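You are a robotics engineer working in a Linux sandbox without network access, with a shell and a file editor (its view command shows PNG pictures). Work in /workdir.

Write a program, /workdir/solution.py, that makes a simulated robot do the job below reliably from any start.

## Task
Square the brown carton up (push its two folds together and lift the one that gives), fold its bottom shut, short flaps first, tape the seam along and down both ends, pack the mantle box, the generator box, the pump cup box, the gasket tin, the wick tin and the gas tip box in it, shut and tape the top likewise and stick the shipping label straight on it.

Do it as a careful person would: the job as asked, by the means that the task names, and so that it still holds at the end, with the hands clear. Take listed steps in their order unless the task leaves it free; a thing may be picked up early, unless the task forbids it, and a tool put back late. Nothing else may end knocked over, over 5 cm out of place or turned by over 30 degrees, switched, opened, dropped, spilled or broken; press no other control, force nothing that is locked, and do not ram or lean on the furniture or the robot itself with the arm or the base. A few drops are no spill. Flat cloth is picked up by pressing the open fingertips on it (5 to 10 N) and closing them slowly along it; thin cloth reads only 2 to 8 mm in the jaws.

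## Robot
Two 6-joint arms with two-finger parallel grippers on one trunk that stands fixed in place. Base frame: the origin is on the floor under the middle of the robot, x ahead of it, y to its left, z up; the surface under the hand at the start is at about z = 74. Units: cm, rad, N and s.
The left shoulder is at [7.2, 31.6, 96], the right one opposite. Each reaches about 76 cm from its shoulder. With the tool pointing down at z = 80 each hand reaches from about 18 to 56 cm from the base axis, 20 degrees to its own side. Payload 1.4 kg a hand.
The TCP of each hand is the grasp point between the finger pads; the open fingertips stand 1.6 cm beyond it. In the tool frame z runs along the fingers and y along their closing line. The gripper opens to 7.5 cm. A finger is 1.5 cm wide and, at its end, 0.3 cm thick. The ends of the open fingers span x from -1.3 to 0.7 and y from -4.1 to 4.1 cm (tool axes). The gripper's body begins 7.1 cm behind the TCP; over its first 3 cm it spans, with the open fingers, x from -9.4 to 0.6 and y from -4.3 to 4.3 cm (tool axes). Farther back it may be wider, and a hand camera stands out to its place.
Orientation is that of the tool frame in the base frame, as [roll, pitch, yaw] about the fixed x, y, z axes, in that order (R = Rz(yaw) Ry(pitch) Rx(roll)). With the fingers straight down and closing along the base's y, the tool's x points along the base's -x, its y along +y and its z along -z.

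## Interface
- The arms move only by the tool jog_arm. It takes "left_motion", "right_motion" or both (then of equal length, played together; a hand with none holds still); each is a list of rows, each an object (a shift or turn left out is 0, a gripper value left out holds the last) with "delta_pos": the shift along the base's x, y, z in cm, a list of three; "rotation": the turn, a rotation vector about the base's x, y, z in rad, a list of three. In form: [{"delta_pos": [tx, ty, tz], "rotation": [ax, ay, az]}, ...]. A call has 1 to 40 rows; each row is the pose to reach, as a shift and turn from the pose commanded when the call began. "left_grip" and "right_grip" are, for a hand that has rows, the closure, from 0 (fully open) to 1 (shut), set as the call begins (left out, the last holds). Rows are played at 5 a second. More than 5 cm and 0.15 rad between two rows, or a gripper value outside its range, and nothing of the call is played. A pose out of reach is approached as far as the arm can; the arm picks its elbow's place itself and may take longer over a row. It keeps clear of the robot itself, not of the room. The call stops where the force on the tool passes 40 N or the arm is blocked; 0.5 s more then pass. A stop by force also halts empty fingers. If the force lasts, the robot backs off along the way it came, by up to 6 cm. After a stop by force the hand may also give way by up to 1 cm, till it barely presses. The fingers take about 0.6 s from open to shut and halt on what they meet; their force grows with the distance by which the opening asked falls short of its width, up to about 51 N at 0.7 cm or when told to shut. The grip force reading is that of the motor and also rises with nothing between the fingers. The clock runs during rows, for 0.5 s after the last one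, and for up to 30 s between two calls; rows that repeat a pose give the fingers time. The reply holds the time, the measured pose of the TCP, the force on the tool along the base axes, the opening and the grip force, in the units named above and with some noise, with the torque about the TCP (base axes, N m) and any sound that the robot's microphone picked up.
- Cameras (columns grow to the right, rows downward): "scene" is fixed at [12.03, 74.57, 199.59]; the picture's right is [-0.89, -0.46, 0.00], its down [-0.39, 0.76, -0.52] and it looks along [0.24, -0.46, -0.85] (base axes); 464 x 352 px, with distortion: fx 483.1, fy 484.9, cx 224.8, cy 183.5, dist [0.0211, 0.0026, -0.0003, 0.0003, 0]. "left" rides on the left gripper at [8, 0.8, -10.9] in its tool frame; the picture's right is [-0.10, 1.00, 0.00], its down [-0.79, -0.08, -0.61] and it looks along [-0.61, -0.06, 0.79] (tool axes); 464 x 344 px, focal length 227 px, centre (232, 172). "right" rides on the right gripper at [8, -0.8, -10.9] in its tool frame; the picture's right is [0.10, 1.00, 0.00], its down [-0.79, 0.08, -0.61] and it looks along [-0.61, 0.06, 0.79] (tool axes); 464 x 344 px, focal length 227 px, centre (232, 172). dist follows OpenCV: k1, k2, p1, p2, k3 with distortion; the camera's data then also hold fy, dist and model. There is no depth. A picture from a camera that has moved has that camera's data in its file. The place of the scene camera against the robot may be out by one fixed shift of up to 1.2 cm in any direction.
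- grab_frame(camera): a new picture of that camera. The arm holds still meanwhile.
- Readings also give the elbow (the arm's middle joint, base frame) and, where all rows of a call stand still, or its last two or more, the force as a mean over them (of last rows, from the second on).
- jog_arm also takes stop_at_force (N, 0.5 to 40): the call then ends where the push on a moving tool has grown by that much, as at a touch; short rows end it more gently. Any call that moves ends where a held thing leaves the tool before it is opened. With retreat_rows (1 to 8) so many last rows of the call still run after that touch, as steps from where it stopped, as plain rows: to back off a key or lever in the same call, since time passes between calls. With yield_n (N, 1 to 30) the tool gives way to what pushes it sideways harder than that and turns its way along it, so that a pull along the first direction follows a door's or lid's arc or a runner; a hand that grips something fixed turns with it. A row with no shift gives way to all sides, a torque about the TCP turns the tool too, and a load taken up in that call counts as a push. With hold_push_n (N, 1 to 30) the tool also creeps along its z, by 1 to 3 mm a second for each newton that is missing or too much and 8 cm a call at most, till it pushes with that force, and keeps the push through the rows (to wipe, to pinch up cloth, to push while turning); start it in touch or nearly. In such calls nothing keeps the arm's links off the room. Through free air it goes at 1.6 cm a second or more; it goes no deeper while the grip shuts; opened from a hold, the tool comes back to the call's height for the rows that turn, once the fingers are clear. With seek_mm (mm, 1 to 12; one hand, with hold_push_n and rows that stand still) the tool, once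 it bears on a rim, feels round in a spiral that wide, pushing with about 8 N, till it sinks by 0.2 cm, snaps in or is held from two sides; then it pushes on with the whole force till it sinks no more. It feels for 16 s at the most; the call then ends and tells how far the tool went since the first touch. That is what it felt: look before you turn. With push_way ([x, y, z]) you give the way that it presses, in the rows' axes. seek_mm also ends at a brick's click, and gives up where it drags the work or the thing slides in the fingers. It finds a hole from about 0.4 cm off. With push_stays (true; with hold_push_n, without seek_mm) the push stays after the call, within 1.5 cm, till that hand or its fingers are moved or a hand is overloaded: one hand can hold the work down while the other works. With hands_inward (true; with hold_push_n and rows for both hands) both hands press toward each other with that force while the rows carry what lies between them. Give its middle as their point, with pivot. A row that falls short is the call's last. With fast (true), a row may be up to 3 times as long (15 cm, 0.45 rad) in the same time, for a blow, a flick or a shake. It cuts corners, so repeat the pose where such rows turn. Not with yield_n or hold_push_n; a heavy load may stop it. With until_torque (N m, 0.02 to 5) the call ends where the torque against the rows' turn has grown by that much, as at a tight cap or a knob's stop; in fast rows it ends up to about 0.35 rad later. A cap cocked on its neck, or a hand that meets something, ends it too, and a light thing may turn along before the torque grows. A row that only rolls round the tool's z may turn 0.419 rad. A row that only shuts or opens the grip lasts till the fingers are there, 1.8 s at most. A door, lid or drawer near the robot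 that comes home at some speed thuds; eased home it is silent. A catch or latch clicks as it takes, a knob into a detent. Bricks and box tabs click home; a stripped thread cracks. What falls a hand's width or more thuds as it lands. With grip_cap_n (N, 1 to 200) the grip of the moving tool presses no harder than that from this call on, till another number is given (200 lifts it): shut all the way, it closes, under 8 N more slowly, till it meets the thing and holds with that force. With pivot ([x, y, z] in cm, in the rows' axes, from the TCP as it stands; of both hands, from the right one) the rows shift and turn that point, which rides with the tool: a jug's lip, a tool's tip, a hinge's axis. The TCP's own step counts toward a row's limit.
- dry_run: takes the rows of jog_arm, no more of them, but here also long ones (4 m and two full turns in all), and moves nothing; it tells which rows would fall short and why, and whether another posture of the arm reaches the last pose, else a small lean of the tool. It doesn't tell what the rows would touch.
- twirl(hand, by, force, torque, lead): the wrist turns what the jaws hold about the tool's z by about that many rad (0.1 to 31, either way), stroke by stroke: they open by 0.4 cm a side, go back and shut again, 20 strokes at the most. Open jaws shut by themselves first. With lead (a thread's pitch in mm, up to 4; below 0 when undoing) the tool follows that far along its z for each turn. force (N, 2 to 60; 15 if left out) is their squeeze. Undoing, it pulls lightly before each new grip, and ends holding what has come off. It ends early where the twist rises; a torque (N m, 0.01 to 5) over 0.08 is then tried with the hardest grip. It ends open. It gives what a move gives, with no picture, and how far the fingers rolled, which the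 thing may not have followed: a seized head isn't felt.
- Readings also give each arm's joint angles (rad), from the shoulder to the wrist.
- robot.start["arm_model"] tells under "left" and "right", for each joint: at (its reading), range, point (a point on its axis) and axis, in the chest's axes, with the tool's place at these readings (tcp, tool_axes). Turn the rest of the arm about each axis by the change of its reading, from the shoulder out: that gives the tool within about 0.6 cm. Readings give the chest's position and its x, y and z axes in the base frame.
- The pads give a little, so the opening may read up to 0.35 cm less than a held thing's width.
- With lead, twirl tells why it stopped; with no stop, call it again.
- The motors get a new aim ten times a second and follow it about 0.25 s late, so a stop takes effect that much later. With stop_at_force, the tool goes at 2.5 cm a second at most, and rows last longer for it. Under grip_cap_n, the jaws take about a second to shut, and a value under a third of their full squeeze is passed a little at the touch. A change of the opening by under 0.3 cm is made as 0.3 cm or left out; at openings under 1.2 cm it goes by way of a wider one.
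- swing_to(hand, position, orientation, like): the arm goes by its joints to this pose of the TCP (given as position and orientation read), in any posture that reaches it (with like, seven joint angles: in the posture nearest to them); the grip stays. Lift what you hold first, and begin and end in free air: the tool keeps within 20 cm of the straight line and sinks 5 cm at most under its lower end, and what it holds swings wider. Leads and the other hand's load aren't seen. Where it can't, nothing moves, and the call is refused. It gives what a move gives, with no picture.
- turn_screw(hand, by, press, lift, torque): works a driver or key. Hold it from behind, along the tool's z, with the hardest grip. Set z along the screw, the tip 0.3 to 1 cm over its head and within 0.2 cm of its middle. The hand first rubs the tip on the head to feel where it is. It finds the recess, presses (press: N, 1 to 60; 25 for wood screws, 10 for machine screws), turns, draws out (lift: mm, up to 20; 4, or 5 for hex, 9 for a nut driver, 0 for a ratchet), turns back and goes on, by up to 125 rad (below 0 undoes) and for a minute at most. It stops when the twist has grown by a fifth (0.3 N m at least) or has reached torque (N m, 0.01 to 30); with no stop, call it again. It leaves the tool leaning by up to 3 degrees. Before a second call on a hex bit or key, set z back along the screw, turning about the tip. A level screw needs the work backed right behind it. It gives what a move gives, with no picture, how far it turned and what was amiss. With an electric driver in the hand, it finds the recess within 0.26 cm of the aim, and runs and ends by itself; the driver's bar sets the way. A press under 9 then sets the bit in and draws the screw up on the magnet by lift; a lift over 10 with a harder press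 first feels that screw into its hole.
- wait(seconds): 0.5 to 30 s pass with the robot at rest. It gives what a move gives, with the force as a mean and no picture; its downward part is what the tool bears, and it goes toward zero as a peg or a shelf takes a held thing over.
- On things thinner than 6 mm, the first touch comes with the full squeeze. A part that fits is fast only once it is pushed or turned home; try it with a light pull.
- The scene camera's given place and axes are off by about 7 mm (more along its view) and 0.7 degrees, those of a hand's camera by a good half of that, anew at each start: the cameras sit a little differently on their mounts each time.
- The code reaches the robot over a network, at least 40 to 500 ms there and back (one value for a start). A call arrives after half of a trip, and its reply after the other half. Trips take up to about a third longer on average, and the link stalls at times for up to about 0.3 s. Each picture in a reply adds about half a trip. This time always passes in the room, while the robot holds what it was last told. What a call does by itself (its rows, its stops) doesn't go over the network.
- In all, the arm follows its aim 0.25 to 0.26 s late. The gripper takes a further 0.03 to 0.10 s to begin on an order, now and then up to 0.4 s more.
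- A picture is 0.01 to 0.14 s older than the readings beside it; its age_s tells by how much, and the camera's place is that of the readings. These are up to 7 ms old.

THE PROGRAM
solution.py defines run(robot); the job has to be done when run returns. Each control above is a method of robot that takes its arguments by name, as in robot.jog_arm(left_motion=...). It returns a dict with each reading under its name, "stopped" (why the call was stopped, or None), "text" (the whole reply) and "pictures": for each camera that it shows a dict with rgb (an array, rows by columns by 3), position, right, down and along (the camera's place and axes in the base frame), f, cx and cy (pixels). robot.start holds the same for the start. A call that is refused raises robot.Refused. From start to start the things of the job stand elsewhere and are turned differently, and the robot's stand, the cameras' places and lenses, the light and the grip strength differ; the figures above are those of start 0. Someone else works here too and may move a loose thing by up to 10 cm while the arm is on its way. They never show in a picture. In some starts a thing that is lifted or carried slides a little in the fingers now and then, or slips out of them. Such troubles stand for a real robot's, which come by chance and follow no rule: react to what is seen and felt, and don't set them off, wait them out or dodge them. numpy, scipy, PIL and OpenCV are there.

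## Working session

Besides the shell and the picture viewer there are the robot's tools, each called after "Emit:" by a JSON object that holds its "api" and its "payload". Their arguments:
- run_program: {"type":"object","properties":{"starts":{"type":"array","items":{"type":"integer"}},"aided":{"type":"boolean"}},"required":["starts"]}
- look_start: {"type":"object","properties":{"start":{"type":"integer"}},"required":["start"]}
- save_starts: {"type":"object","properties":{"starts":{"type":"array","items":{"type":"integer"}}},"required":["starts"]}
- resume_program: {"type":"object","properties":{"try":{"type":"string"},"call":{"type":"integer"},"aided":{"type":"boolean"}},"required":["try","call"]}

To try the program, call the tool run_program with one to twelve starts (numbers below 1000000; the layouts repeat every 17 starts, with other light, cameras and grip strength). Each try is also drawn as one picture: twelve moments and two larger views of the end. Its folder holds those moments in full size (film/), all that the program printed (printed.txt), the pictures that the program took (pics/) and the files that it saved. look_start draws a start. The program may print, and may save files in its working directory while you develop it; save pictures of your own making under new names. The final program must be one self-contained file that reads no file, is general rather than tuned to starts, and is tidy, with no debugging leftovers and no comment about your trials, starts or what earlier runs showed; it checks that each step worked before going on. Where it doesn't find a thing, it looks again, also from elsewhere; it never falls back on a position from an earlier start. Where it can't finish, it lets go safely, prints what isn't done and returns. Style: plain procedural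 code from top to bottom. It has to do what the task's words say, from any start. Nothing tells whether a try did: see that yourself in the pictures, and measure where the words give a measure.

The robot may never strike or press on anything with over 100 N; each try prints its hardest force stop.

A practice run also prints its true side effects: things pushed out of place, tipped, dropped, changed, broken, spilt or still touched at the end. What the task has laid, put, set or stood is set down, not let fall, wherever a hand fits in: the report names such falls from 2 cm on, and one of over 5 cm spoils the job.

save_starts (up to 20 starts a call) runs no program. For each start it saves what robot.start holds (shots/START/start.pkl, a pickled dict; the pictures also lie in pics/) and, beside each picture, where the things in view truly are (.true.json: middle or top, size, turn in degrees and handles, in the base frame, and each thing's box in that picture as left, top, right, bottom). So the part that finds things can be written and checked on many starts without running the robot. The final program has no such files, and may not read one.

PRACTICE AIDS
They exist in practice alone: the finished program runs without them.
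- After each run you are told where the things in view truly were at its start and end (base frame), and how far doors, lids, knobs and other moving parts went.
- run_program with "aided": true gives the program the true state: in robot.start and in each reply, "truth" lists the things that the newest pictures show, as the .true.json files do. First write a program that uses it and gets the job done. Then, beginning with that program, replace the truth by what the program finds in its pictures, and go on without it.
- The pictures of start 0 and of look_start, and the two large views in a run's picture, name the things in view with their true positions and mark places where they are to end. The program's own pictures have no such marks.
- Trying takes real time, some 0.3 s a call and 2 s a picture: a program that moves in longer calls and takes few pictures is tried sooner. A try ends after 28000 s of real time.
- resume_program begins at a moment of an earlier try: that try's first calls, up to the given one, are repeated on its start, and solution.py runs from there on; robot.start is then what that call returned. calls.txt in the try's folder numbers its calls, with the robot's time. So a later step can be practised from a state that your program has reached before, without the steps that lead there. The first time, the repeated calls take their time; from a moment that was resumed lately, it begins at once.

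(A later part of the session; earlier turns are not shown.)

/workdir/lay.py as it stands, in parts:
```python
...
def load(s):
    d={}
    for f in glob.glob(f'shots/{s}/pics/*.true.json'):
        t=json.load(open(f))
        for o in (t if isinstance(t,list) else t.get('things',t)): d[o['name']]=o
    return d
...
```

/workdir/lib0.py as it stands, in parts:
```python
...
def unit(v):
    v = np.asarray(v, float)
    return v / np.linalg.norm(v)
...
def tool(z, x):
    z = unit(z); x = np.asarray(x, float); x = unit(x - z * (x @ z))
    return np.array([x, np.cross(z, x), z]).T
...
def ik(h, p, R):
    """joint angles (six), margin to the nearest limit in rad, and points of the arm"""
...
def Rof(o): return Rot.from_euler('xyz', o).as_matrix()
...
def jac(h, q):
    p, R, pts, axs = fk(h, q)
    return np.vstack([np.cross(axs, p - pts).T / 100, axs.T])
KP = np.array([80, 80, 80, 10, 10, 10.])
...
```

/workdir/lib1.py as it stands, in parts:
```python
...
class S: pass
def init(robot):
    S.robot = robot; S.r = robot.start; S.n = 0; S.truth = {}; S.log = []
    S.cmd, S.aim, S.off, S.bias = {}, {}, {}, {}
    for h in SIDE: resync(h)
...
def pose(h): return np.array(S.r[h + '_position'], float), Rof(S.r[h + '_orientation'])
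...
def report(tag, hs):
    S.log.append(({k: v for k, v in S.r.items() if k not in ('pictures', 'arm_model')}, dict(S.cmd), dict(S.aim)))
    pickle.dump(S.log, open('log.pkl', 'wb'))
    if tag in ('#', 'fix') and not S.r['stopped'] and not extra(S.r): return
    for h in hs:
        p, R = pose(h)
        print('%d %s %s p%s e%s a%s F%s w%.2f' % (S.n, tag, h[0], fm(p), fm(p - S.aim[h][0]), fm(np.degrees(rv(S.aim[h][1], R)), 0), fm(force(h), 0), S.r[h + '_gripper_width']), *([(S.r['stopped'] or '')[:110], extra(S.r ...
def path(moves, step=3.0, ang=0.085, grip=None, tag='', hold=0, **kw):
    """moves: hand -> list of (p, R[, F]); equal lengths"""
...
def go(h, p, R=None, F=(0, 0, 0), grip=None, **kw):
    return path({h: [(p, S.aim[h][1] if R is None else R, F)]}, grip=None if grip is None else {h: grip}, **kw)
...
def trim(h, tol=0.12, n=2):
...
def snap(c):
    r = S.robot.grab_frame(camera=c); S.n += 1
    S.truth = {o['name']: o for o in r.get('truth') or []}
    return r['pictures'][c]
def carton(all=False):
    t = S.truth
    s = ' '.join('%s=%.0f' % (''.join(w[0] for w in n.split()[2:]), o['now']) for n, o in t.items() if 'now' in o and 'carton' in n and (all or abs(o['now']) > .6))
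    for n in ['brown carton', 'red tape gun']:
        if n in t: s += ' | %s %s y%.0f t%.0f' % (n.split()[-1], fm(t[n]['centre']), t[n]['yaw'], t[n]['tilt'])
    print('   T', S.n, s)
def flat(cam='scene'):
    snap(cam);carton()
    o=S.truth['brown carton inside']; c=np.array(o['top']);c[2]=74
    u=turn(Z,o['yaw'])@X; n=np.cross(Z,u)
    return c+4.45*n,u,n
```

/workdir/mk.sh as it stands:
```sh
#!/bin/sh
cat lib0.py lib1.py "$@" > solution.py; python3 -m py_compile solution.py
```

View /workdir/v/lay.png

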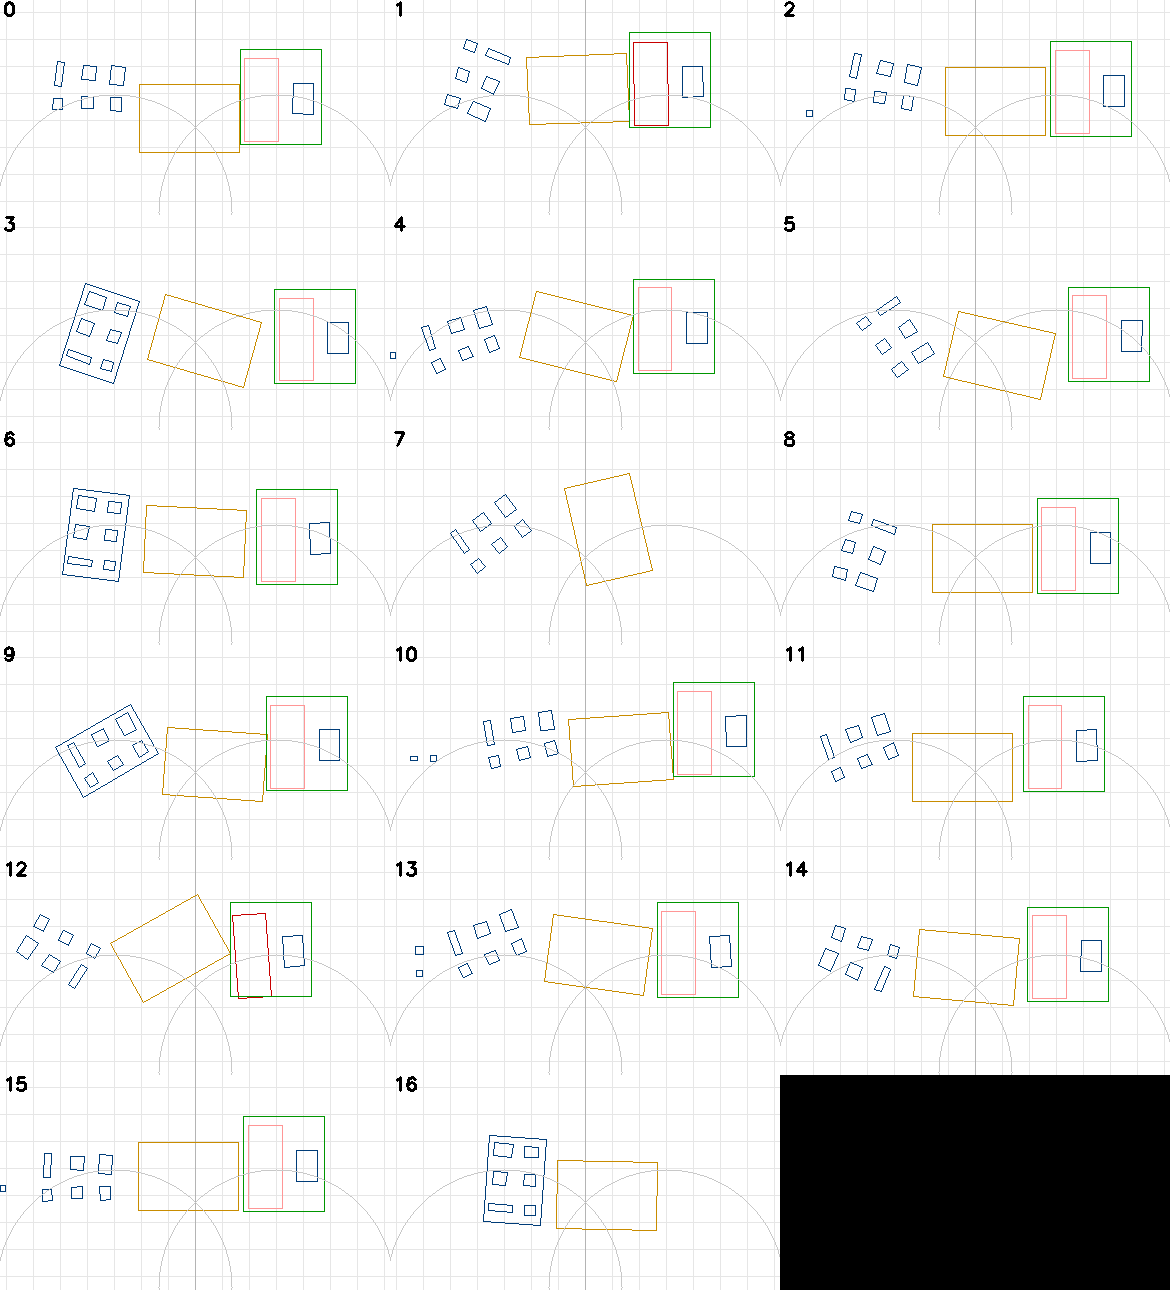

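```bash
cd /workdir; cat > an3.py <<'E'
import sys
exec(open('lib0.py').read())
BAND = np.array([4.5, 13, 9, 5, 5, 7]) * 1e-3
L=pickle.load(open(sys.argv[1]+'/log.pkl','rb')); h=sys.argv[2]
for i,(r,c,a) in enumerate(L):
    qm=np.delete(np.array(r[h+'_joint angles']),2); qc=ik(h,*c[h])[0]
    q2=ik(h,np.array(r[h+'_position']),Rof(r[h+'_orientation']))[0]
    J=jac(h,qm)[:3].T; W=1/(BAND*KP)
    F=np.linalg.lstsq(J*W[:,None],W*KP*(qc-qm),rcond=None)[0]
    print(i,np.array(r[h+'_position']),'dq',((qc-qm)*1e3).round(0),'F',F.round(1),'read',r[h+'_contact_force'], np.abs(q2-qm).max().round(3))
E
python3 an3.py runs/017_start1 right
```

```text
0 [ 26.98 -19.99  91.93] dq [ 1.  0. -2.  1. -1. -1.] F [0.  0.  0.5] read [2.3, 1.9, 1.4] 0.001
1 [ 26.97 -20.    91.93] dq [ 3.  0. -2.  2. -1.  1.] F [-0.1  0.1  0.3] read [2.4, 2.5, 0.3] 0.001
2 [ 26.97 -20.01  91.92] dq [ 3.  0. -4.  2. -1.  1.] F [0.  0.  0.7] read [4.0, 1.8, 1.4] 0.001
3 [ 26.96 -20.01  91.92] dq [ 3.  0. -4.  2.  0.  1.] F [ 0.1 -0.   0.7] read [3.1, 1.9, 1.8] 0.002
4 [ 36.51 -12.63  77.55] dq [ 7. 18.  1. -9.  7. -0.] F [-1.2  0.5  2.1] read [0.1, 1.6, 4.2] 0.002
5 [ 36.41 -12.85  75.39] dq [  4.  26. -10. -29.  -3.   2.] F [1.1 0.9 0.1] read [-4.1, -0.8, 9.0] 0.003
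6 [ 38.96 -12.49  75.39] dq [ -7.  14. -21. -38.  10.  -8.] F [ 3.9 -0.1 -1.5] read [-6.1, -2.4, 4.3] 0.001
7 [ 39.03 -12.44  76.57] dq [ -6. -19. -22. -39.  17. -10.] F [2.3 0.1 0.7] read [-3.5, 0.2, -4.9] 0.001
8 [ 39.11 -12.3   77.56] dq [  4. -20. -19. -40.  25.   1.] F [-0.7  0.8  4.4] read [-2.4, -2.0, -4.2] 0.006
9 [ 38.99 -12.17  78.34] dq [  5. -24. -25. -32.  33.   5.] F [-1.7  0.5  5.5] read [-0.6, -0.9, -4.4] 0.002
10 [ 40.06 -11.09  81.09] dq [  9.  -4. -12.  -2.  25.   8.] F [-3.6  0.   4.9] read [1.8, -0.2, -3.8] 0.001
11 [ 40.03 -10.36  83.03] dq [ 10.  -8. -13.   7.  21.  13.] F [-4.1  0.   4.7] read [-0.2, -3.6, -3.2] 0.002
12 [ 33.99 -10.94  82.1 ] dq [ 9. -7.  4.  8. 20. 17.] F [-3.6  0.   4.6] read [3.4, 2.5, -3.0] 0.001
```

```bash
cd /workdir; cat >> lib1.py <<'E'
def touch(h, p, R, down=1.0):
    """p: where the TCP should meet the surface; returns the height at which it does"""
    go(h, p - down * Z, R, step=.35, tag='#', hold=1)
    return pose(h)[0][2]
E
cat > e4.py <<'E'
def run(robot):
    init(robot)
    c,u,n=flat()
    L=tool(-Z+.25*n,-u)
    def al(nn,z): return c+2*u+nn*n+Z*z-1.5*L[:,2]
    R=tool(-Z+1.3*n,u)
    tip=1.6*R[:,2]+(1.2+.3)*R[:,1]*(-1 if R[2,1]>0 else 1)
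    def at(uu,nn,z): return c+uu*u+nn*n+Z*z-tip
    path({'left':[(al(-14.5,12),L),(al(-14.5,1.5),L)],'right':[(at(24.5,-14.5,14),R),(at(24.5,-14.5,1.5),R)]},tag='a',grip={'left':1,'right':.68})
    zl=touch('left',al(-14.5,0),L)-al(0,0)[2]
    zr=touch('right',at(24.5,-14.5,0),R)-at(0,0,0)[2]
    print('z0',zl,zr)
    go('left',al(-14.5,zl+.75),step=.4);trim('left');report('t',['left'])
    go('left',al(-11.8,zl+.75),step=.4)
    go('left',al(-11.7,zl-.3),step=.2)
    go('left',al(-11.7,zl+.3),F=-18*Z,step=.4)
    print('pin height',pose('left')[0][2]-al(0,zl)[2])
    c,u,n=flat()
    go('right',at(24.5,-10.5,zr-.1),step=.4)
    snap('right');carton()
    def arc(a):
        t=math.radians(a)
        return at(11+13.5*math.cos(t),-10.5,zr+13.5*math.sin(t)-.5),R
    prev=2
    for a in [10,15,20,30,45]:
        path({'right':[arc(b) for b in np.linspace(prev,a,4)[1:]]},step=.6);prev=a
        snap('right');carton()
E
./mk.sh e4.py
```

```text
(no output)
```

Emit:
{"api": "resume_program", "payload": {"try": "runs/014_start1", "call": 1, "aided": true}}

```text
start 1: the program ran to its end; ended at 35 s after 21 calls; force stops 1, the hardest at 40 N; side effects: none; picture: runs/019_start1/film.png
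truly, at the start (base frame, cm): brown carton middle [51.4, 10.1, 74.2], turned -88.0 degrees; mantle box middle [43.4, 39.2, 76.7], turned 67.0 degrees; brown carton inside top [46.9, 9.9, 81.8], turned -88.0 degrees; generator box middle [63.7, 32.1, 76.4], turned 68.0 degrees; pump cup box middle [47.1, 49.1, 76.6], turned 72.0 degrees; gasket tin middle [53.0, 35.1, 76.4], turned 67.0 degrees; wick tin middle [56.9, 45.4, 76.8], turned 72.0 degrees; gas tip box middle [67.6, 42.4, 76.5], turned 72.0 degrees; shipping label middle [54.4, -39.9, 82.7], turned -89.0 degrees; brown carton back bottom flap middle [43.0, -5.2, 75.1], turned to 0.0 degrees (shut 90.0, open 0.0); brown carton front bottom flap middle [42.5, 9.8, 74.2], turned to 0.0 degrees (shut 90.0, open 0.0); brown carton left bottom flap middle [42.8, 13.3, 74.8], turned to 0.0 degrees (shut 90.0, open 0.0); brown carton back wall middle [51.9, -4.9, 75.1], turned to 178.0 degrees (shut 90.0, open 0.0); brown carton left wall middle [51.3, 13.6, 74.8], turned to 2.0 degrees (shut 90.0, open 0.0); brown carton back top flap middle [60.7, -4.7, 75.1], turned to 0.0 degrees (shut 90.0, open 0.0); red tape gun middle [53.5, -24.4, 78.1], turned 1.0 degrees
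truly, at the end (base frame, cm): brown carton middle [52.9, 11.6, 74.2], turned -87.0 degrees; mantle box middle [43.4, 39.2, 76.7], turned 67.0 degrees; brown carton inside top [48.5, 11.4, 81.8], turned -87.0 degrees; generator box middle [63.7, 32.1, 76.4], turned 68.0 degrees; pump cup box middle [47.1, 49.1, 76.6], turned 72.0 degrees; gasket tin middle [53.0, 35.1, 76.4], turned 67.0 degrees; wick tin middle [56.9, 45.4, 76.8], turned 72.0 degrees; gas tip box middle [67.6, 42.4, 76.5], turned 72.0 degrees; shipping label middle [54.4, -39.9, 82.7], turned -89.0 degrees; brown carton front bottom flap middle [44.1, 11.1, 74.2], turned to 0.0 degrees (shut 90.0, open 0.0); brown carton left bottom flap middle [44.3, 14.6, 74.8], turned to 0.4 degrees (shut 90.0, open 0.0); brown carton right bottom flap middle [45.5, -7.3, 74.4], turned to 0.1 degrees (shut 90.0, open 0.0); brown carton back bottom flap middle [44.9, -3.8, 75.1], turned to -0.2 degrees (shut 90.0, open 0.0); brown carton left wall middle [52.7, 15.1, 74.8], turned to 2.0 degrees (shut 90.0, open 0.0); brown carton right wall middle [54.0, -6.9, 74.4], turned to 2.0 degrees (shut 90.0, open 0.0); brown carton back wall middle [53.8, -3.3, 75.1], turned to 178.0 degrees (shut 90.0, open 0.0)
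truly, parts that move: brown carton back bottom flap turns from 90 (shut) to 0 (open) degrees: 0 at the start, -0.7 to 0 on the way, -0.2 at the end; brown carton front bottom flap turns from 90 (shut) to 0 (open) degrees: 0 at the start, -0.1 to 0 on the way, 0 at the end; brown carton left bottom flap turns from 90 (shut) to 0 (open) degrees: 0 at the start, 0 to 0.4 on the way, 0.4 at the end; brown carton back wall turns from 90 (shut) to 0 (open) degrees: 178 at the start, 178 to 178 on the way, 178 at the end; brown carton left wall turns from 90 (shut) to 0 (open) degrees: 2 at the start, 2 to 2 on the way, 2 at the end; brown carton back top flap turns from 90 (shut) to 0 (open) degrees: 0 at the start, 0 to 0 on the way, 0 at the end; brown carton front top flap turns from 90 (shut) to 0 (open) degrees: 0 at the start, 0 to 0 on the way, 0 at the end; brown carton right bottom flap turns from 90 (shut) to 0 (open) degrees: -0 at the start, -0 to 0.4 on the way, 0.1 at the end
   T 1 bw=178 | carton [51.4 10.1 74.2] y-88 t0 | gun [53.5 -24.4 78.1] y1 t0
2 a l p[36.2 7.6 76.8] e[-0.3 0.1 -0.1] a[0 0 0] F[1 0 2] w0.00
2 a r p[37.3 -15.2 77.7] e[-0.1 -0.2 0.0] a[-0 1 0] F[-2 -0 4] w2.39  
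z0 0.094786249782004 -0.0944732010164131
5  l p[36.5 7.5 76.2] e[-0.0 -0.1 -0.1] a[0 -0 -0] F[-1 0 -2] w0.00  
5 t l p[36.5 7.5 76.2] e[-0.0 -0.1 -0.1] a[0 -0 -0] F[-1 0 -2] w0.00  
6  l p[39.2 7.7 76.2] e[-0.0 0.1 -0.1] a[0 0 -0] F[-6 4 3] w0.00  
7  l p[39.3 7.7 75.8] e[-0.1 0.0 0.6] a[0 0 0] F[-3 1 5] w0.00  
8  l p[39.1 7.7 75.8] e[-0.3 0.0 -0.1] a[-0 1 0] F[-0 1 14] w0.00  
pin height 0.20000000000000284
   T 9 lw=2 bw=178 | carton [51.5 10.0 74.2] y-88 t0 | gun [53.5 -24.4 78.1] y1 t0
10  r p[37.9 -14.8 76.2] e[-3.6 0.0 0.2] a[-1 -1 1] F[0 -0 0] w2.39 stopped in row 6 (right hand): the force on the tool passed its limit at 40 N (the readings are from after the 
   T 11 lw=2 rw=2 bw=178 | carton [51.8 10.1 74.2] y-89 t0
12  r p[41.5 -14.6 77.7] e[-0.1 -0.0 -0.2] a[0 0 0] F[1 2 -4] w2.39  
   T 13 rw=2 lw=2 bw=178 | carton [52.4 10.7 74.8] y-86 t3
14  r p[41.4 -14.5 78.7] e[-0.2 -0.2 -0.4] a[0 1 0] F[-0 -2 -7] w2.39  
   T 15 bbf=-1 rw=2 lw=2 bw=178 | carton [52.5 10.7 75.0] y-86 t4
16  r p[41.4 -14.1 79.9] e[-0.1 -0.1 -0.3] a[0 1 0] F[2 -2 -4] w2.39  
   T 17 bbf=-1 rw=2 lw=2 bw=178 | carton [52.7 11.1 75.6] y-86 t7
18  r p[41.6 -13.0 82.1] e[0.1 0.0 -0.2] a[0 0 0] F[0 -0 -3] w2.39  
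   T 19 rw=2 lw=2 bw=178 | carton [52.9 11.6 74.2] y-87 t0
20  r p[41.6 -12.2 83.3] e[0.2 -1.4 -1.9] a[1 0 0] F[1 -2 -4] w2.39  right hand out of reach, approached as far as the arm can: row 3 (row 3: the arm would meet the other arm; short by 0.4 cm and 0.0 rad)
   T 21 lw=2 rw=2 bw=178 | carton [52.9 11.6 74.2] y-87 t0
```

```bash
cd /workdir; cat > e4.py <<'E'
def run(robot):
    init(robot)
    c,u,n=flat()
    D=tool(-Z+.3*n,-n)
    m=c+7.5*u+2.5*Z
    path({'left':[(m+10*Z,D),(m+1.5*Z,D)]},tag='#',grip={'left':1,'right':1})
    go('left',m,D,-6*Z,step=.4,tag='#');go('left',m-3*u-3*n,D,-6*Z,step=.5,tag='#');go('left',m-3*u-3*n+6*Z,D,tag='#')
    c,u,n=flat()
    L=tool(-Z+.25*n,-u)
    def al(nn,z): return c+2*u+nn*n+Z*z-1.5*L[:,2]
    R=tool(-Z-.15*u+.2*n,-n)
    def at(uu,z): return c+uu*u-3*n+Z*z-1.5*R[:,2]
    path({'left':[(al(-14.5,8),L),(al(-14.5,1.5),L)],'right':[(at(27.5,14),R),(at(27.5,2.5),R)]},tag='#',grip={'left':1,'right':1})
    zl=touch('left',al(-14.5,0),L)-al(0,0)[2]
    zr=touch('right',at(27.5,0),R)-at(0,0)[2]
    print('z0',zl,zr)
    go('left',al(-14.5,zl+.75),step=.4,tag='#');trim('left')
    go('left',al(-11.8,zl+.75),step=.4,tag='#')
    go('left',al(-11.7,zl-.3),step=.2,tag='#')
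    go('left',al(-11.7,zl+.3),F=-20*Z,step=.4)
    print('pin height',pose('left')[0][2]-al(0,zl)[2])
    c,u,n=flat()
    def arc(a):
        t=math.radians(a);uu=11+15*math.cos(t)+.35*math.sin(t);z=.35+15*math.sin(t)-.35*math.cos(t)
        d=unit(-(uu+11)*u-z*Z-(9*n))
        return at(uu+.3,zr+z-.3),R,6*d
    go('right',at(27.5,zr+.3),tag='#')
    go('right',*arc(2),step=.4)
    prev=2
    for a in [8,14,20,30,45,65,90]:
        path({'right':[arc(b) for b in np.linspace(prev,a,4)[1:]]},step=.6);prev=a
        snap('scene');carton()
E
./mk.sh e4.py
```

```text
(no output)
```

Emit:
{"api": "resume_program", "payload": {"try": "runs/014_start1", "call": 1, "aided": true}}

```text
start 1: the program ran to its end; ended at 54 s after 32 calls; force stops 0; side effects: none; picture: runs/020_start1/film.png
truly, at the start (base frame, cm): brown carton middle [51.4, 10.1, 74.2], turned -88.0 degrees; mantle box middle [43.4, 39.2, 76.7], turned 67.0 degrees; brown carton inside top [46.9, 9.9, 81.8], turned -88.0 degrees; generator box middle [63.7, 32.1, 76.4], turned 68.0 degrees; pump cup box middle [47.1, 49.1, 76.6], turned 72.0 degrees; gasket tin middle [53.0, 35.1, 76.4], turned 67.0 degrees; wick tin middle [56.9, 45.4, 76.8], turned 72.0 degrees; gas tip box middle [67.6, 42.4, 76.5], turned 72.0 degrees; shipping label middle [54.4, -39.9, 82.7], turned -89.0 degrees; brown carton back bottom flap middle [43.0, -5.2, 75.1], turned to 0.0 degrees (shut 90.0, open 0.0); brown carton front bottom flap middle [42.5, 9.8, 74.2], turned to 0.0 degrees (shut 90.0, open 0.0); brown carton left bottom flap middle [42.8, 13.3, 74.8], turned to 0.0 degrees (shut 90.0, open 0.0); brown carton back wall middle [51.9, -4.9, 75.1], turned to 178.0 degrees (shut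 90.0, open 0.0); brown carton left wall middle [51.3, 13.6, 74.8], turned to 2.0 degrees (shut 90.0, open 0.0); brown carton back top flap middle [60.7, -4.7, 75.1], turned to 0.0 degrees (shut 90.0, open 0.0); red tape gun middle [53.5, -24.4, 78.1], turned 1.0 degrees
truly, at the end (base frame, cm): brown carton middle [50.1, 13.8, 74.2], turned -92.0 degrees; mantle box middle [43.4, 39.2, 76.7], turned 67.0 degrees; brown carton inside top [45.7, 13.9, 81.8], turned -92.0 degrees; generator box middle [63.7, 32.1, 76.4], turned 68.0 degrees; pump cup box middle [47.1, 49.1, 76.6], turned 72.0 degrees; gasket tin middle [53.0, 35.1, 76.4], turned 67.0 degrees; wick tin middle [56.9, 45.4, 76.8], turned 72.0 degrees; gas tip box middle [67.6, 42.4, 76.5], turned 72.0 degrees; brown carton front bottom flap middle [41.3, 14.0, 74.2], turned to 0.1 degrees (shut 90.0, open 0.0); brown carton left bottom flap middle [41.7, 17.5, 74.8], turned to 0.0 degrees (shut 90.0, open 0.0); brown carton back bottom flap middle [40.8, -1.0, 75.1], turned to 0.0 degrees (shut 90.0, open 0.0); brown carton back wall middle [49.7, -1.2, 75.1], turned to 178.0 degrees (shut 90.0, open 0.0); brown carton left wall middle [50.2, 17.3, 74.8], turned to 2.0 degrees (shut 90.0, open 0.0); brown carton back top flap middle [58.6, -1.5, 75.1], turned to 0.0 degrees (shut 90.0, open 0.0); brown carton front top flap middle [59.0, 13.5, 74.2], turned to 0.0 degrees (shut 90.0, open 0.0); brown carton left top flap middle [58.7, 17.0, 74.8], turned to 0.0 degrees (shut 90.0, open 0.0)
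truly, parts that move: brown carton back bottom flap turns from 90 (shut) to 0 (open) degrees: 0 at the start, 0 to 0 on the way, 0 at the end; brown carton front bottom flap turns from 90 (shut) to 0 (open) degrees: 0 at the start, 0 to 0.1 on the way, 0.1 at the end; brown carton left bottom flap turns from 90 (shut) to 0 (open) degrees: 0 at the start, 0 to 0 on the way, 0 at the end; brown carton back wall turns from 90 (shut) to 0 (open) degrees: 178 at the start, 178 to 178 on the way, 178 at the end; brown carton left wall turns from 90 (shut) to 0 (open) degrees: 2 at the start, 2 to 2 on the way, 2 at the end; brown carton back top flap turns from 90 (shut) to 0 (open) degrees: 0 at the start, 0 to 0 on the way, 0 at the end; brown carton front top flap turns from 90 (shut) to 0 (open) degrees: 0 at the start, 0 to 0 on the way, 0 at the end; brown carton left top flap turns from 90 (shut) to 0 (open) degrees: 0 at the start, 0 to 0 on the way, 0 at the end
   T 1 bw=178 | carton [51.4 10.1 74.2] y-88 t0 | gun [53.5 -24.4 78.1] y1 t0
   T 6 bw=178 lw=2 | carton [49.6 11.6 74.2] y-89 t0
z0 -1.155213750217996 0.07478624978200799
15  l p[33.8 10.4 71.4] e[-3.9 1.1 -3.2] a[-0 10 1] F[0 -0 1] w0.00  
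pin height -2.8599999999999994
   T 16 bw=178 lw=2 | carton [49.6 11.6 74.2] y-89 t0 | gun [53.5 -24.4 78.1] y1 t0
18  r p[45.8 -12.6 76.1] e[-1.0 2.4 0.4] a[5 1 2] F[-6 -2 2] w0.00  
19  r p[46.0 -12.3 77.6] e[-0.8 2.6 0.3] a[5 1 2] F[2 -1 -2] w0.00  
   T 20 bw=178 lw=2 | carton [50.1 13.8 74.2] y-92 t0 | gun [53.5 -24.4 78.1] y1 t0
21  r p[45.7 -12.1 78.9] e[-1.1 2.5 0.0] a[5 2 2] F[0 -0 -4] w0.00  
   T 22 bw=178 lw=2 | carton [50.1 13.8 74.2] y-92 t0 | gun [53.5 -24.4 78.1] y1 t0
23  r p[45.7 -11.5 80.4] e[-1.1 2.7 -0.0] a[5 2 2] F[-0 -0 -2] w0.00  
   T 24 bw=178 lw=2 | carton [50.1 13.8 74.2] y-92 t0 | gun [53.5 -24.4 78.1] y1 t0
25  r p[45.5 -10.4 82.6] e[-1.3 2.7 -0.2] a[5 2 2] F[-3 -2 -3] w0.00  
   T 26 bw=178 lw=2 | carton [50.1 13.8 74.2] y-92 t0 | gun [53.5 -24.4 78.1] y1 t0
27  r p[45.5 -8.2 85.9] e[-1.2 2.6 0.0] a[5 2 2] F[-1 -1 -1] w0.00  
   T 28 bw=178 lw=2 | carton [50.1 13.8 74.2] y-92 t0 | gun [53.5 -24.4 78.1] y1 t0
29  r p[45.2 -4.2 88.6] e[-1.5 2.5 -0.4] a[4 2 2] F[-10 -7 -2] w0.00  
   T 30 bw=178 lw=2 | carton [50.1 13.8 74.2] y-92 t0 | gun [53.5 -24.4 78.1] y1 t0
31  r p[44.9 1.8 89.8] e[-1.7 2.2 -0.8] a[4 3 2] F[-9 -8 -3] w0.00  
   T 32 bw=178 lw=2 | carton [50.1 13.8 74.2] y-92 t0
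```

```bash
cd /workdir; sed -i 's/m-3\*u-3\*n/m-4*u+1*n/g; s/-14\.5/-14/g' e4.py; ./mk.sh e4.py
```

```text
(no output)
```

Emit:
{"api": "resume_program", "payload": {"try": "runs/014_start1", "call": 1, "aided": true}}

```text
start 1: the program ran to its end; ended at 54 s after 32 calls; force stops 0; side effects: or carton front bottom is still touched; picture: runs/021_start1/film.png
truly, at the start (base frame, cm): brown carton middle [51.4, 10.1, 74.2], turned -88.0 degrees; mantle box middle [43.4, 39.2, 76.7], turned 67.0 degrees; brown carton inside top [46.9, 9.9, 81.8], turned -88.0 degrees; generator box middle [63.7, 32.1, 76.4], turned 68.0 degrees; pump cup box middle [47.1, 49.1, 76.6], turned 72.0 degrees; gasket tin middle [53.0, 35.1, 76.4], turned 67.0 degrees; wick tin middle [56.9, 45.4, 76.8], turned 72.0 degrees; gas tip box middle [67.6, 42.4, 76.5], turned 72.0 degrees; shipping label middle [54.4, -39.9, 82.7], turned -89.0 degrees; brown carton back bottom flap middle [43.0, -5.2, 75.1], turned to 0.0 degrees (shut 90.0, open 0.0); brown carton front bottom flap middle [42.5, 9.8, 74.2], turned to 0.0 degrees (shut 90.0, open 0.0); brown carton left bottom flap middle [42.8, 13.3, 74.8], turned to 0.0 degrees (shut 90.0, open 0.0); brown carton back wall middle [51.9, -4.9, 75.1], turned to 178.0 degrees (shut 90.0, open 0.0); brown carton left wall middle [51.3, 13.6, 74.8], turned to 2.0 degrees (shut 90.0, open 0.0); brown carton back top flap middle [60.7, -4.7, 75.1], turned to 0.0 degrees (shut 90.0, open 0.0); red tape gun middle [53.5, -24.4, 78.1], turned 1.0 degrees
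truly, at the end (base frame, cm): brown carton middle [52.5, 12.3, 74.2], turned -89.0 degrees; mantle box middle [43.4, 39.2, 76.7], turned 67.0 degrees; brown carton inside top [48.0, 12.2, 81.9], turned -89.0 degrees; generator box middle [63.7, 32.1, 76.4], turned 68.0 degrees; pump cup box middle [47.1, 49.1, 76.6], turned 72.0 degrees; gasket tin middle [53.0, 35.1, 76.4], turned 67.0 degrees; wick tin middle [56.9, 45.4, 76.8], turned 72.0 degrees; gas tip box middle [67.6, 42.4, 76.5], turned 72.0 degrees; shipping label middle [54.4, -39.9, 82.7], turned -89.0 degrees; brown carton front bottom flap middle [43.6, 12.1, 74.2], turned to -0.2 degrees (shut 90.0, open 0.0); brown carton left bottom flap middle [43.9, 15.6, 74.8], turned to 0.5 degrees (shut 90.0, open 0.0); brown carton back bottom flap middle [43.9, -2.9, 75.1], turned to 0.6 degrees (shut 90.0, open 0.0); brown carton left wall middle [52.4, 15.8, 74.8], turned to 2.0 degrees (shut 90.0, open 0.0); brown carton back wall middle [52.8, -2.7, 75.1], turned to 178.0 degrees (shut 90.0, open 0.0); brown carton back top flap middle [61.7, -2.5, 75.1], turned to 0.0 degrees (shut 90.0, open 0.0); brown carton front top flap middle [61.4, 12.5, 74.2], turned to 0.3 degrees (shut 90.0, open 0.0)
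truly, parts that move: brown carton back bottom flap turns from 90 (shut) to 0 (open) degrees: 0 at the start, 0 to 0.7 on the way, 0.6 at the end; brown carton front bottom flap turns from 90 (shut) to 0 (open) degrees: 0 at the start, -0.2 to 0.1 on the way, -0.2 at the end; brown carton left bottom flap turns from 90 (shut) to 0 (open) degrees: 0 at the start, 0 to 0.5 on the way, 0.5 at the end; brown carton back wall turns from 90 (shut) to 0 (open) degrees: 178 at the start, 176.5 to 178 on the way, 178 at the end; brown carton left wall turns from 90 (shut) to 0 (open) degrees: 2 at the start, 2 to 3.5 on the way, 2 at the end; brown carton back top flap turns from 90 (shut) to 0 (open) degrees: 0 at the start, 0 to 0 on the way, 0 at the end; brown carton front top flap turns from 90 (shut) to 0 (open) degrees: 0 at the start, 0 to 0.3 on the way, 0.3 at the end
   T 1 bw=178 | carton [51.4 10.1 74.2] y-88 t0 | gun [53.5 -24.4 78.1] y1 t0
   T 6 bw=178 lw=2 | carton [52.2 12.3 74.2] y-88 t0
z0 0.04478624978200685 0.0847862497820131
15  l p[39.9 9.9 75.7] e[-0.4 -0.0 -0.1] a[-0 1 0] F[0 -0 16] w0.00  
pin height 0.18999999999999773
   T 16 bw=178 lw=2 | carton [52.5 12.3 74.2] y-89 t0 | gun [53.5 -24.4 78.1] y1 t0
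18  r p[49.1 -13.7 75.9] e[-0.5 0.6 0.2] a[2 1 1] F[-6 -7 0] w0.00  
19  r p[49.2 -13.7 76.5] e[-0.4 0.5 -0.8] a[2 1 0] F[5 -4 -5] w0.00  
   T 20 bw=176 bbf=1 lw=4 | carton [52.5 12.3 74.2] y-89 t0 | gun [53.5 -24.4 78.1] y1 t0
21  r p[48.3 -12.4 77.8] e[-1.3 1.5 -1.1] a[3 2 1] F[0 -1 -4] w0.00  
   T 22 bw=178 lw=2 | carton [52.5 12.3 74.2] y-89 t0 | gun [53.5 -24.4 78.1] y1 t0
23  r p[48.4 -10.9 80.1] e[-1.2 2.6 -0.3] a[5 2 2] F[2 -1 -3] w0.00  
   T 24 bw=178 lw=2 | carton [52.5 12.3 74.2] y-89 t0 | gun [53.5 -24.4 78.1] y1 t0
25  r p[48.3 -9.7 82.4] e[-1.3 2.8 -0.4] a[5 2 2] F[-2 -1 -2] w0.00  
   T 26 bw=178 lw=2 | carton [52.5 12.3 74.2] y-89 t0 | gun [53.5 -24.4 78.1] y1 t0
27  r p[48.2 -7.5 85.6] e[-1.4 2.7 -0.4] a[5 2 2] F[-4 -3 -2] w0.00  
   T 28 bw=178 lw=2 | carton [52.5 12.3 74.2] y-89 t0 | gun [53.5 -24.4 78.1] y1 t0
29  r p[48.0 -3.3 88.6] e[-1.5 2.6 -0.4] a[5 2 2] F[-7 -5 -2] w0.00  
   T 30 lw=2 bw=178 | carton [52.5 12.3 74.2] y-89 t0
  IK! right  [49.4 -0.7 90.5] [0.54 1.20 0.24 1.46 1.54 0.52]
  IK! right  [49.4 -0.2 90.5] [0.55 1.20 0.24 1.46 1.54 0.53]
  IK! right  [49.4 0.3 90.6] [0.56 1.20 0.24 1.45 1.54 0.54]
31  r p[47.4 2.5 89.6] e[-2.0 2.2 -1.0] a[4 2 2] F[-7 -6 -1] w0.00  
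   T 32 lw=2 bw=178 | carton [52.5 12.3 74.2] y-89 t0
```

```bash
cd /workdir; cat > e4.py <<'E'
def run(robot):
    init(robot)
    c,u,n=flat()
    L=tool(-Z+.25*n,-u)
    def al(nn,z): return c-1*u+nn*n+Z*z-1.5*L[:,2]
    R=tool(-Z+1.0*n,u)
    def at(uu,nn,z): return c+uu*u+nn*n+Z*z-1.5*R[:,2]
    path({'left':[(al(-14,12),L),(al(-14,1.5),L)],'right':[(at(21,-14,14),R),(at(21,-14,1.5),R)]},tag='#',grip={'left':1,'right':1})
    zl=touch('left',al(-14,0),L)-al(0,0)[2]
    zr=touch('right',at(21,-14,0),R)-at(0,0,0)[2]
    print('z0',zl,zr)
    go('left',al(-14,zl+.75),step=.4,tag='#');trim('left')
    go('left',al(-11.8,zl+.75),step=.4,tag='#')
    go('left',al(-11.7,zl-.3),step=.2,tag='#')
    go('left',al(-11.7,zl+.3),F=-25*Z,step=.4)
    print('pin height',pose('left')[0][2]-al(0,zl)[2])
    c,u,n=flat()
    go('right',at(21,-12.5,zr),R,2*n,step=.4)
    go('right',at(21,-12.2,zr+1.5),R,2*n,step=.4)
    snap('right');carton()
    def arc(a):
        t=math.radians(a)
        return at(6+15*math.cos(t),-12.3+min(3,(a-6)*.25),zr+15*math.sin(t)-.3+min(3,(a-6)*.25)*-.8),R
    prev=7
    for a in [10,15,20,30,40,50,60]:
        path({'right':[arc(b) for b in np.linspace(prev,a,4)[1:]]},step=.6);prev=a
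        snap('scene');carton()
    go('right',S.aim['right'][0]-8*n,step=1)
    snap('scene');carton()
    robot.wait(seconds=10)
    snap('scene');carton()
E
./mk.sh e4.py
```

```text
(no output)
```

Emit:
{"api": "resume_program", "payload": {"try": "runs/014_start1", "call": 1, "aided": true}}

```text
start 1: the program ran to its end; ended at 52 s after 32 calls; force stops 0; side effects: or carton left bottom is still touched; picture: runs/022_start1/film.png
truly, at the start (base frame, cm): brown carton middle [51.4, 10.1, 74.2], turned -88.0 degrees; mantle box middle [43.4, 39.2, 76.7], turned 67.0 degrees; brown carton inside top [46.9, 9.9, 81.8], turned -88.0 degrees; generator box middle [63.7, 32.1, 76.4], turned 68.0 degrees; pump cup box middle [47.1, 49.1, 76.6], turned 72.0 degrees; gasket tin middle [53.0, 35.1, 76.4], turned 67.0 degrees; wick tin middle [56.9, 45.4, 76.8], turned 72.0 degrees; gas tip box middle [67.6, 42.4, 76.5], turned 72.0 degrees; shipping label middle [54.4, -39.9, 82.7], turned -89.0 degrees; brown carton back bottom flap middle [43.0, -5.2, 75.1], turned to 0.0 degrees (shut 90.0, open 0.0); brown carton front bottom flap middle [42.5, 9.8, 74.2], turned to 0.0 degrees (shut 90.0, open 0.0); brown carton left bottom flap middle [42.8, 13.3, 74.8], turned to 0.0 degrees (shut 90.0, open 0.0); brown carton back wall middle [51.9, -4.9, 75.1], turned to 178.0 degrees (shut 90.0, open 0.0); brown carton left wall middle [51.3, 13.6, 74.8], turned to 2.0 degrees (shut 90.0, open 0.0); brown carton back top flap middle [60.7, -4.7, 75.1], turned to 0.0 degrees (shut 90.0, open 0.0); red tape gun middle [53.5, -24.4, 78.1], turned 1.0 degrees
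truly, at the end (base frame, cm): brown carton middle [51.9, 10.6, 74.2], turned -86.0 degrees; mantle box middle [43.4, 39.2, 76.7], turned 67.0 degrees; brown carton inside top [47.4, 10.2, 81.8], turned -86.0 degrees; generator box middle [63.7, 32.1, 76.4], turned 68.0 degrees; pump cup box middle [47.1, 49.1, 76.6], turned 72.0 degrees; gasket tin middle [53.0, 35.1, 76.4], turned 67.0 degrees; wick tin middle [56.9, 45.4, 76.8], turned 72.0 degrees; gas tip box middle [67.6, 42.4, 76.5], turned 72.0 degrees; shipping label middle [54.4, -39.9, 82.7], turned -89.0 degrees; brown carton front bottom flap middle [43.0, 9.9, 74.2], turned to -0.1 degrees (shut 90.0, open 0.0); brown carton left bottom flap middle [43.1, 13.5, 74.8], turned to 0.7 degrees (shut 90.0, open 0.0); brown carton right bottom flap middle [44.8, -8.5, 74.5], turned to 0.5 degrees (shut 90.0, open 0.0); brown carton back bottom flap middle [44.1, -5.0, 75.1], turned to -0.3 degrees (shut 90.0, open 0.0); brown carton left wall middle [51.6, 14.1, 74.8], turned to 2.0 degrees (shut 90.0, open 0.0); brown carton back wall middle [53.0, -4.4, 75.1], turned to 178.0 degrees (shut 90.0, open 0.0); brown carton right wall middle [53.2, -7.9, 74.4], turned to 2.0 degrees (shut 90.0, open 0.0)
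truly, parts that move: brown carton back bottom flap turns from 90 (shut) to 0 (open) degrees: 0 at the start, -7.3 to 0.1 on the way, -0.3 at the end; brown carton front bottom flap turns from 90 (shut) to 0 (open) degrees: 0 at the start, -0.5 to 0 on the way, -0.1 at the end; brown carton left bottom flap turns from 90 (shut) to 0 (open) degrees: 0 at the start, 0 to 1 on the way, 0.7 at the end; brown carton back wall turns from 90 (shut) to 0 (open) degrees: 178 at the start, 178 to 178 on the way, 178 at the end; brown carton left wall turns from 90 (shut) to 0 (open) degrees: 2 at the start, 2 to 2 on the way, 2 at the end; brown carton back top flap turns from 90 (shut) to 0 (open) degrees: 0 at the start, 0 to 0 on the way, 0 at the end; brown carton left top flap turns from 90 (shut) to 0 (open) degrees: 0 at the start, 0 to 0 on the way, 0 at the end; brown carton front top flap turns from 90 (shut) to 0 (open) degrees: 0 at the start, 0 to 0 on the way, 0 at the end
   T 1 bw=178 | carton [51.4 10.1 74.2] y-88 t0 | gun [53.5 -24.4 78.1] y1 t0
z0 0.04478624978200685 0.1393398282201872
10  l p[39.3 10.4 76.3] e[0.1 -0.3 0.5] a[-1 0 0] F[-0 -0 22] w0.00  
pin height 0.8100000000000023
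   T 11 lbf=1 lw=2 bw=178 | carton [51.4 10.1 74.2] y-88 t0
12  r p[38.7 -11.3 75.4] e[0.1 0.1 0.2] a[0 -0 0] F[-6 -1 -1] w0.00  
13  r p[38.8 -11.4 76.3] e[-0.2 0.0 -0.4] a[0 1 1] F[-2 1 -5] w0.00  
   T 14 lbf=1 rbf=1 bbf=-6 lw=2 rw=2 bw=178 | carton [51.4 10.1 74.2] y-88 t0
15  r p[38.8 -11.4 75.8] e[-1.1 -0.2 -0.9] a[-1 3 1] F[-5 -2 0] w0.00  
   T 16 lbf=1 rbf=1 bbf=-2 lw=2 rw=2 bw=178 | carton [51.4 10.1 74.2] y-88 t0
17  r p[39.6 -11.4 75.7] e[-1.5 -0.6 -1.3] a[-1 4 1] F[-6 -2 2] w0.00  
   T 18 lbf=1 rbf=1 bbf=-2 lw=2 rw=2 bw=178 | carton [51.7 10.4 74.2] y-87 t0
19  r p[40.1 -11.3 76.0] e[-1.7 -0.9 -1.7] a[-2 5 1] F[-3 -2 -6] w0.00  
   T 20 lbf=1 rbf=1 bbf=-2 lw=2 rw=2 bw=178 | carton [51.8 10.6 74.2] y-86 t0
21  r p[40.1 -11.1 76.6] e[-1.6 -1.8 -3.4] a[-2 5 1] F[-2 -2 -5] w0.00  right hand out of reach, approached as far as the arm can: row 4 (row 4: the arm would meet the other arm; short by 0.7 cm and 0.0 rad)
   T 22 lbf=1 rbf=1 bbf=-7 lw=2 rw=2 bw=178 | carton [51.8 10.6 74.2] y-86 t0
23  r p[40.1 -11.1 76.6] e[-1.6 -3.3 -5.5] a[-2 5 1] F[-2 -3 -5] w0.00  right hand out of reach, approached as far as the arm can: row 1 (row 1: the arm would meet the other arm; short by 1.4 cm and 0.035 rad)
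   T 24 lbf=1 rbf=1 bbf=-7 lw=2 rw=2 bw=178 | carton [51.8 10.6 74.2] y-86 t0
25  r p[40.1 -11.1 76.7] e[-1.5 -5.2 -7.3] a[-2 5 1] F[-2 -2 -6] w0.00  right hand out of reach, approached as far as the arm can: row 1 (row 1: the arm would meet the other arm; short by 1.4 cm and 0.035 rad)
   T 26 lbf=1 rbf=1 bbf=-7 lw=2 rw=2 bw=178 | carton [51.8 10.6 74.2] y-86 t0
27  r p[40.1 -11.1 76.7] e[-1.4 -7.3 -8.8] a[-2 5 1] F[-2 -2 -6] w0.00  right hand out of reach, approached as far as the arm can: row 1 (row 1: the arm would meet the other arm; short by 1.4 cm and 0.017 rad)
   T 28 lbf=1 rbf=1 bbf=-7 lw=2 rw=2 bw=178 | carton [51.8 10.6 74.2] y-86 t0
29  r p[34.0 -9.9 79.2] e[1.9 1.4 2.6] a[4 -5 -0] F[2 3 -3] w0.00  
   T 30 lbf=1 lw=2 bw=178 rw=2 | carton [51.8 10.6 74.2] y-86 t0
   T 31 lbf=1 lw=2 bw=178 rw=2 | carton [51.9 10.6 74.2] y-86 t0
```

```bash
cd /workdir; python3 - <<'E'
s=open('e4.py').read()
s=s.replace("L=tool(-Z+.25*n,-u)","L=tool(-Z+.25*n+.4*u,-u)").replace("c-1*u+nn","c+2*u+nn").replace("R=tool(-Z+1.0*n,u)","R=tool(-Z+1.0*n-.4*u,u)").replace("zl+.75","zl+.62").replace("at(21,","at(22,").replace("at(6+15","at(7+15")
open('e4.py','w').write(s)
E
./mk.sh e4.py
```

```text
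(no output)
```

Emit:
{"api": "resume_program", "payload": {"try": "runs/014_start1", "call": 1, "aided": true}}

```text
start 1: the program ran to its end; ended at 53 s after 30 calls; force stops 1, the hardest at 40 N; side effects: none; picture: runs/023_start1/film.png
truly, at the start (base frame, cm): brown carton middle [51.4, 10.1, 74.2], turned -88.0 degrees; mantle box middle [43.4, 39.2, 76.7], turned 67.0 degrees; brown carton inside top [46.9, 9.9, 81.8], turned -88.0 degrees; generator box middle [63.7, 32.1, 76.4], turned 68.0 degrees; pump cup box middle [47.1, 49.1, 76.6], turned 72.0 degrees; gasket tin middle [53.0, 35.1, 76.4], turned 67.0 degrees; wick tin middle [56.9, 45.4, 76.8], turned 72.0 degrees; gas tip box middle [67.6, 42.4, 76.5], turned 72.0 degrees; shipping label middle [54.4, -39.9, 82.7], turned -89.0 degrees; brown carton back bottom flap middle [43.0, -5.2, 75.1], turned to 0.0 degrees (shut 90.0, open 0.0); brown carton front bottom flap middle [42.5, 9.8, 74.2], turned to 0.0 degrees (shut 90.0, open 0.0); brown carton left bottom flap middle [42.8, 13.3, 74.8], turned to 0.0 degrees (shut 90.0, open 0.0); brown carton back wall middle [51.9, -4.9, 75.1], turned to 178.0 degrees (shut 90.0, open 0.0); brown carton left wall middle [51.3, 13.6, 74.8], turned to 2.0 degrees (shut 90.0, open 0.0); brown carton back top flap middle [60.7, -4.7, 75.1], turned to 0.0 degrees (shut 90.0, open 0.0); red tape gun middle [53.5, -24.4, 78.1], turned 1.0 degrees
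truly, at the end (base frame, cm): brown carton middle [52.2, 10.9, 74.2], turned -83.0 degrees; mantle box middle [43.4, 39.2, 76.7], turned 67.0 degrees; brown carton inside top [47.8, 10.3, 81.8], turned -83.0 degrees; generator box middle [63.7, 32.1, 76.4], turned 68.0 degrees; pump cup box middle [47.1, 49.1, 76.6], turned 72.0 degrees; gasket tin middle [53.0, 35.1, 76.4], turned 67.0 degrees; wick tin middle [56.9, 45.4, 76.8], turned 72.0 degrees; gas tip box middle [67.6, 42.4, 76.5], turned 72.0 degrees; shipping label middle [54.4, -39.9, 82.7], turned -89.0 degrees; brown carton front bottom flap middle [43.4, 9.7, 74.2], turned to 0.0 degrees (shut 90.0, open 0.0); brown carton left bottom flap middle [43.3, 13.2, 74.8], turned to 0.0 degrees (shut 90.0, open 0.0); brown carton back bottom flap middle [45.3, -5.2, 75.1], turned to 0.4 degrees (shut 90.0, open 0.0); brown carton left wall middle [51.7, 14.3, 74.8], turned to 2.0 degrees (shut 90.0, open 0.0); brown carton right bottom flap middle [46.2, -8.6, 74.4], turned to -0.0 degrees (shut 90.0, open 0.0); brown carton back wall middle [54.1, -4.0, 75.1], turned to 178.0 degrees (shut 90.0, open 0.0); brown carton front top flap middle [61.0, 12.0, 74.2], turned to 0.0 degrees (shut 90.0, open 0.0)
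truly, parts that move: brown carton back bottom flap turns from 90 (shut) to 0 (open) degrees: 0 at the start, 0 to 0.4 on the way, 0.4 at the end; brown carton front bottom flap turns from 90 (shut) to 0 (open) degrees: 0 at the start, -0.1 to 0 on the way, 0 at the end; brown carton left bottom flap turns from 90 (shut) to 0 (open) degrees: 0 at the start, 0 to 0.4 on the way, 0 at the end; brown carton back wall turns from 90 (shut) to 0 (open) degrees: 178 at the start, 178 to 178 on the way, 178 at the end; brown carton left wall turns from 90 (shut) to 0 (open) degrees: 2 at the start, 2 to 2 on the way, 2 at the end; brown carton back top flap turns from 90 (shut) to 0 (open) degrees: 0 at the start, 0 to 0 on the way, 0 at the end; brown carton front top flap turns from 90 (shut) to 0 (open) degrees: 0 at the start, 0 to 0 on the way, 0 at the end; brown carton right bottom flap turns from 90 (shut) to 0 (open) degrees: -0 at the start, -0 to -0 on the way, -0 at the end
   T 1 bw=178 | carton [51.4 10.1 74.2] y-88 t0 | gun [53.5 -24.4 78.1] y1 t0
z0 -0.31664689493840115 0.13937927384033344
8  l p[39.0 8.4 75.1] e[-0.4 0.2 -0.3] a[0 1 -0] F[-1 1 19] w0.00  
pin height 0.03999999999999204
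   T 9 lw=2 bw=178 | carton [51.9 9.9 74.2] y-89 t0 | gun [53.5 -24.4 78.1] y1 t0
10  r p[37.6 -12.7 75.8] e[-1.1 0.0 0.6] a[0 -3 -0] F[-1 -0 1] w0.00 stopped in row 3 (right hand): the force on the tool passed its limit at 40 N (the readings are from after the 
11  r p[39.6 -12.6 77.2] e[0.6 0.2 0.5] a[1 -1 0] F[-4 -0 -0] w0.00  
   T 12 lw=2 bw=178 | carton [52.7 9.6 74.2] y-89 t0 | gun [53.5 -24.4 78.1] y1 t0
13  r p[39.6 -12.7 76.1] e[-0.3 -0.2 -0.5] a[-0 1 0] F[-4 -0 2] w0.00  
   T 14 lw=2 bw=178 | carton [52.5 9.7 74.5] y-88 t1 | gun [53.5 -24.4 78.1] y1 t0
15  r p[40.8 -12.4 76.4] e[-0.4 -0.2 -0.5] a[-1 1 0] F[-2 -0 3] w0.00  
   T 16 lw=2 bw=178 | carton [52.3 10.4 74.2] y-84 t0 | gun [53.5 -24.4 78.1] y1 t0
17  r p[41.6 -12.0 77.1] e[-0.3 -0.2 -0.5] a[-0 1 0] F[0 -1 -5] w0.00  
   T 18 lw=2 bw=178 | carton [52.2 10.9 74.2] y-83 t0 | gun [53.5 -24.4 78.1] y1 t0
19  r p[41.6 -10.8 79.5] e[-0.3 -0.1 -0.4] a[-0 1 1] F[-0 0 -5] w0.00  
   T 20 lw=2 bw=178 | carton [52.2 10.9 74.2] y-83 t0 | gun [53.5 -24.4 78.1] y1 t0
21  r p[41.6 -9.3 81.7] e[-0.3 -0.1 -0.4] a[-0 1 1] F[0 -0 -3] w0.00  
   T 22 lw=2 bw=178 | carton [52.2 10.9 74.2] y-83 t0 | gun [53.5 -24.4 78.1] y1 t0
23  r p[41.6 -7.4 83.4] e[-0.3 -0.0 -0.5] a[-0 1 1] F[-1 -1 -4] w0.00  
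   T 24 lw=2 bw=178 | carton [52.2 10.9 74.2] y-83 t0 | gun [53.5 -24.4 78.1] y1 t0
25  r p[41.5 -5.3 84.9] e[-0.3 -0.1 -0.6] a[-0 1 1] F[0 -2 -3] w0.00  
   T 26 lw=2 bw=178 | carton [52.2 10.9 74.2] y-83 t0
27  r p[33.5 -5.5 84.9] e[-0.3 -0.1 -0.5] a[-0 1 1] F[3 3 -3] w0.00  
   T 28 lw=2 bw=178 | carton [52.2 10.9 74.2] y-83 t0
   T 29 lw=2 bw=178 | carton [52.2 10.9 74.2] y-83 t0
```

```bash
cd /workdir; cat > e4.py <<'E'
def run(robot):
    init(robot)
    c,u,n=flat()
    L=tool(-Z+1.1*n+.15*u,-u)
    def al(uu,nn,z): return c+uu*u+nn*n+Z*z-1.5*L[:,2]
    D=tool(-Z+.2*n-.15*u,-n)
    def ad(z): return c+24*u+2*n+Z*z-1.5*D[:,2]
    path({'right':[(ad(14),D),(ad(3),D)]},tag='#',grip={'right':1})
    go('right',ad(1),D,-10*Z,step=.4)
    path({'left':[(al(13,-14,12),L),(al(13,-14,1.5),L)]},tag='#',grip={'left':1})
    zl=touch('left',al(13,-14,0),L)-al(0,0,0)[2]
    print('z0',zl)
    go('left',al(13,-14,zl+.25),step=.4);trim('left')
    go('left',al(13,-12.2,zl+.25),L,1.5*n,step=.4)
    go('left',al(13,-12.0,zl+1.2),L,1.5*n+2*Z,step=.3)
    snap('left');carton()
    go('left',al(7,-11.3,zl+1.0),L,2*n+3*Z,step=.5)
    snap('left');carton()
    go('right',ad(1),D,-3*Z,step=.4)
    go('left',al(7,-10.5,zl+.8),L,3*n+3*Z,step=.3)
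    go('left',al(7,-10.5,zl+.3),L,-15*Z,step=.3)
    snap('left');carton()
    go('right',ad(10),D)
    snap('left');carton();snap('right');carton();snap('scene');carton()
E
./mk.sh e4.py
```

```text
(no output)
```

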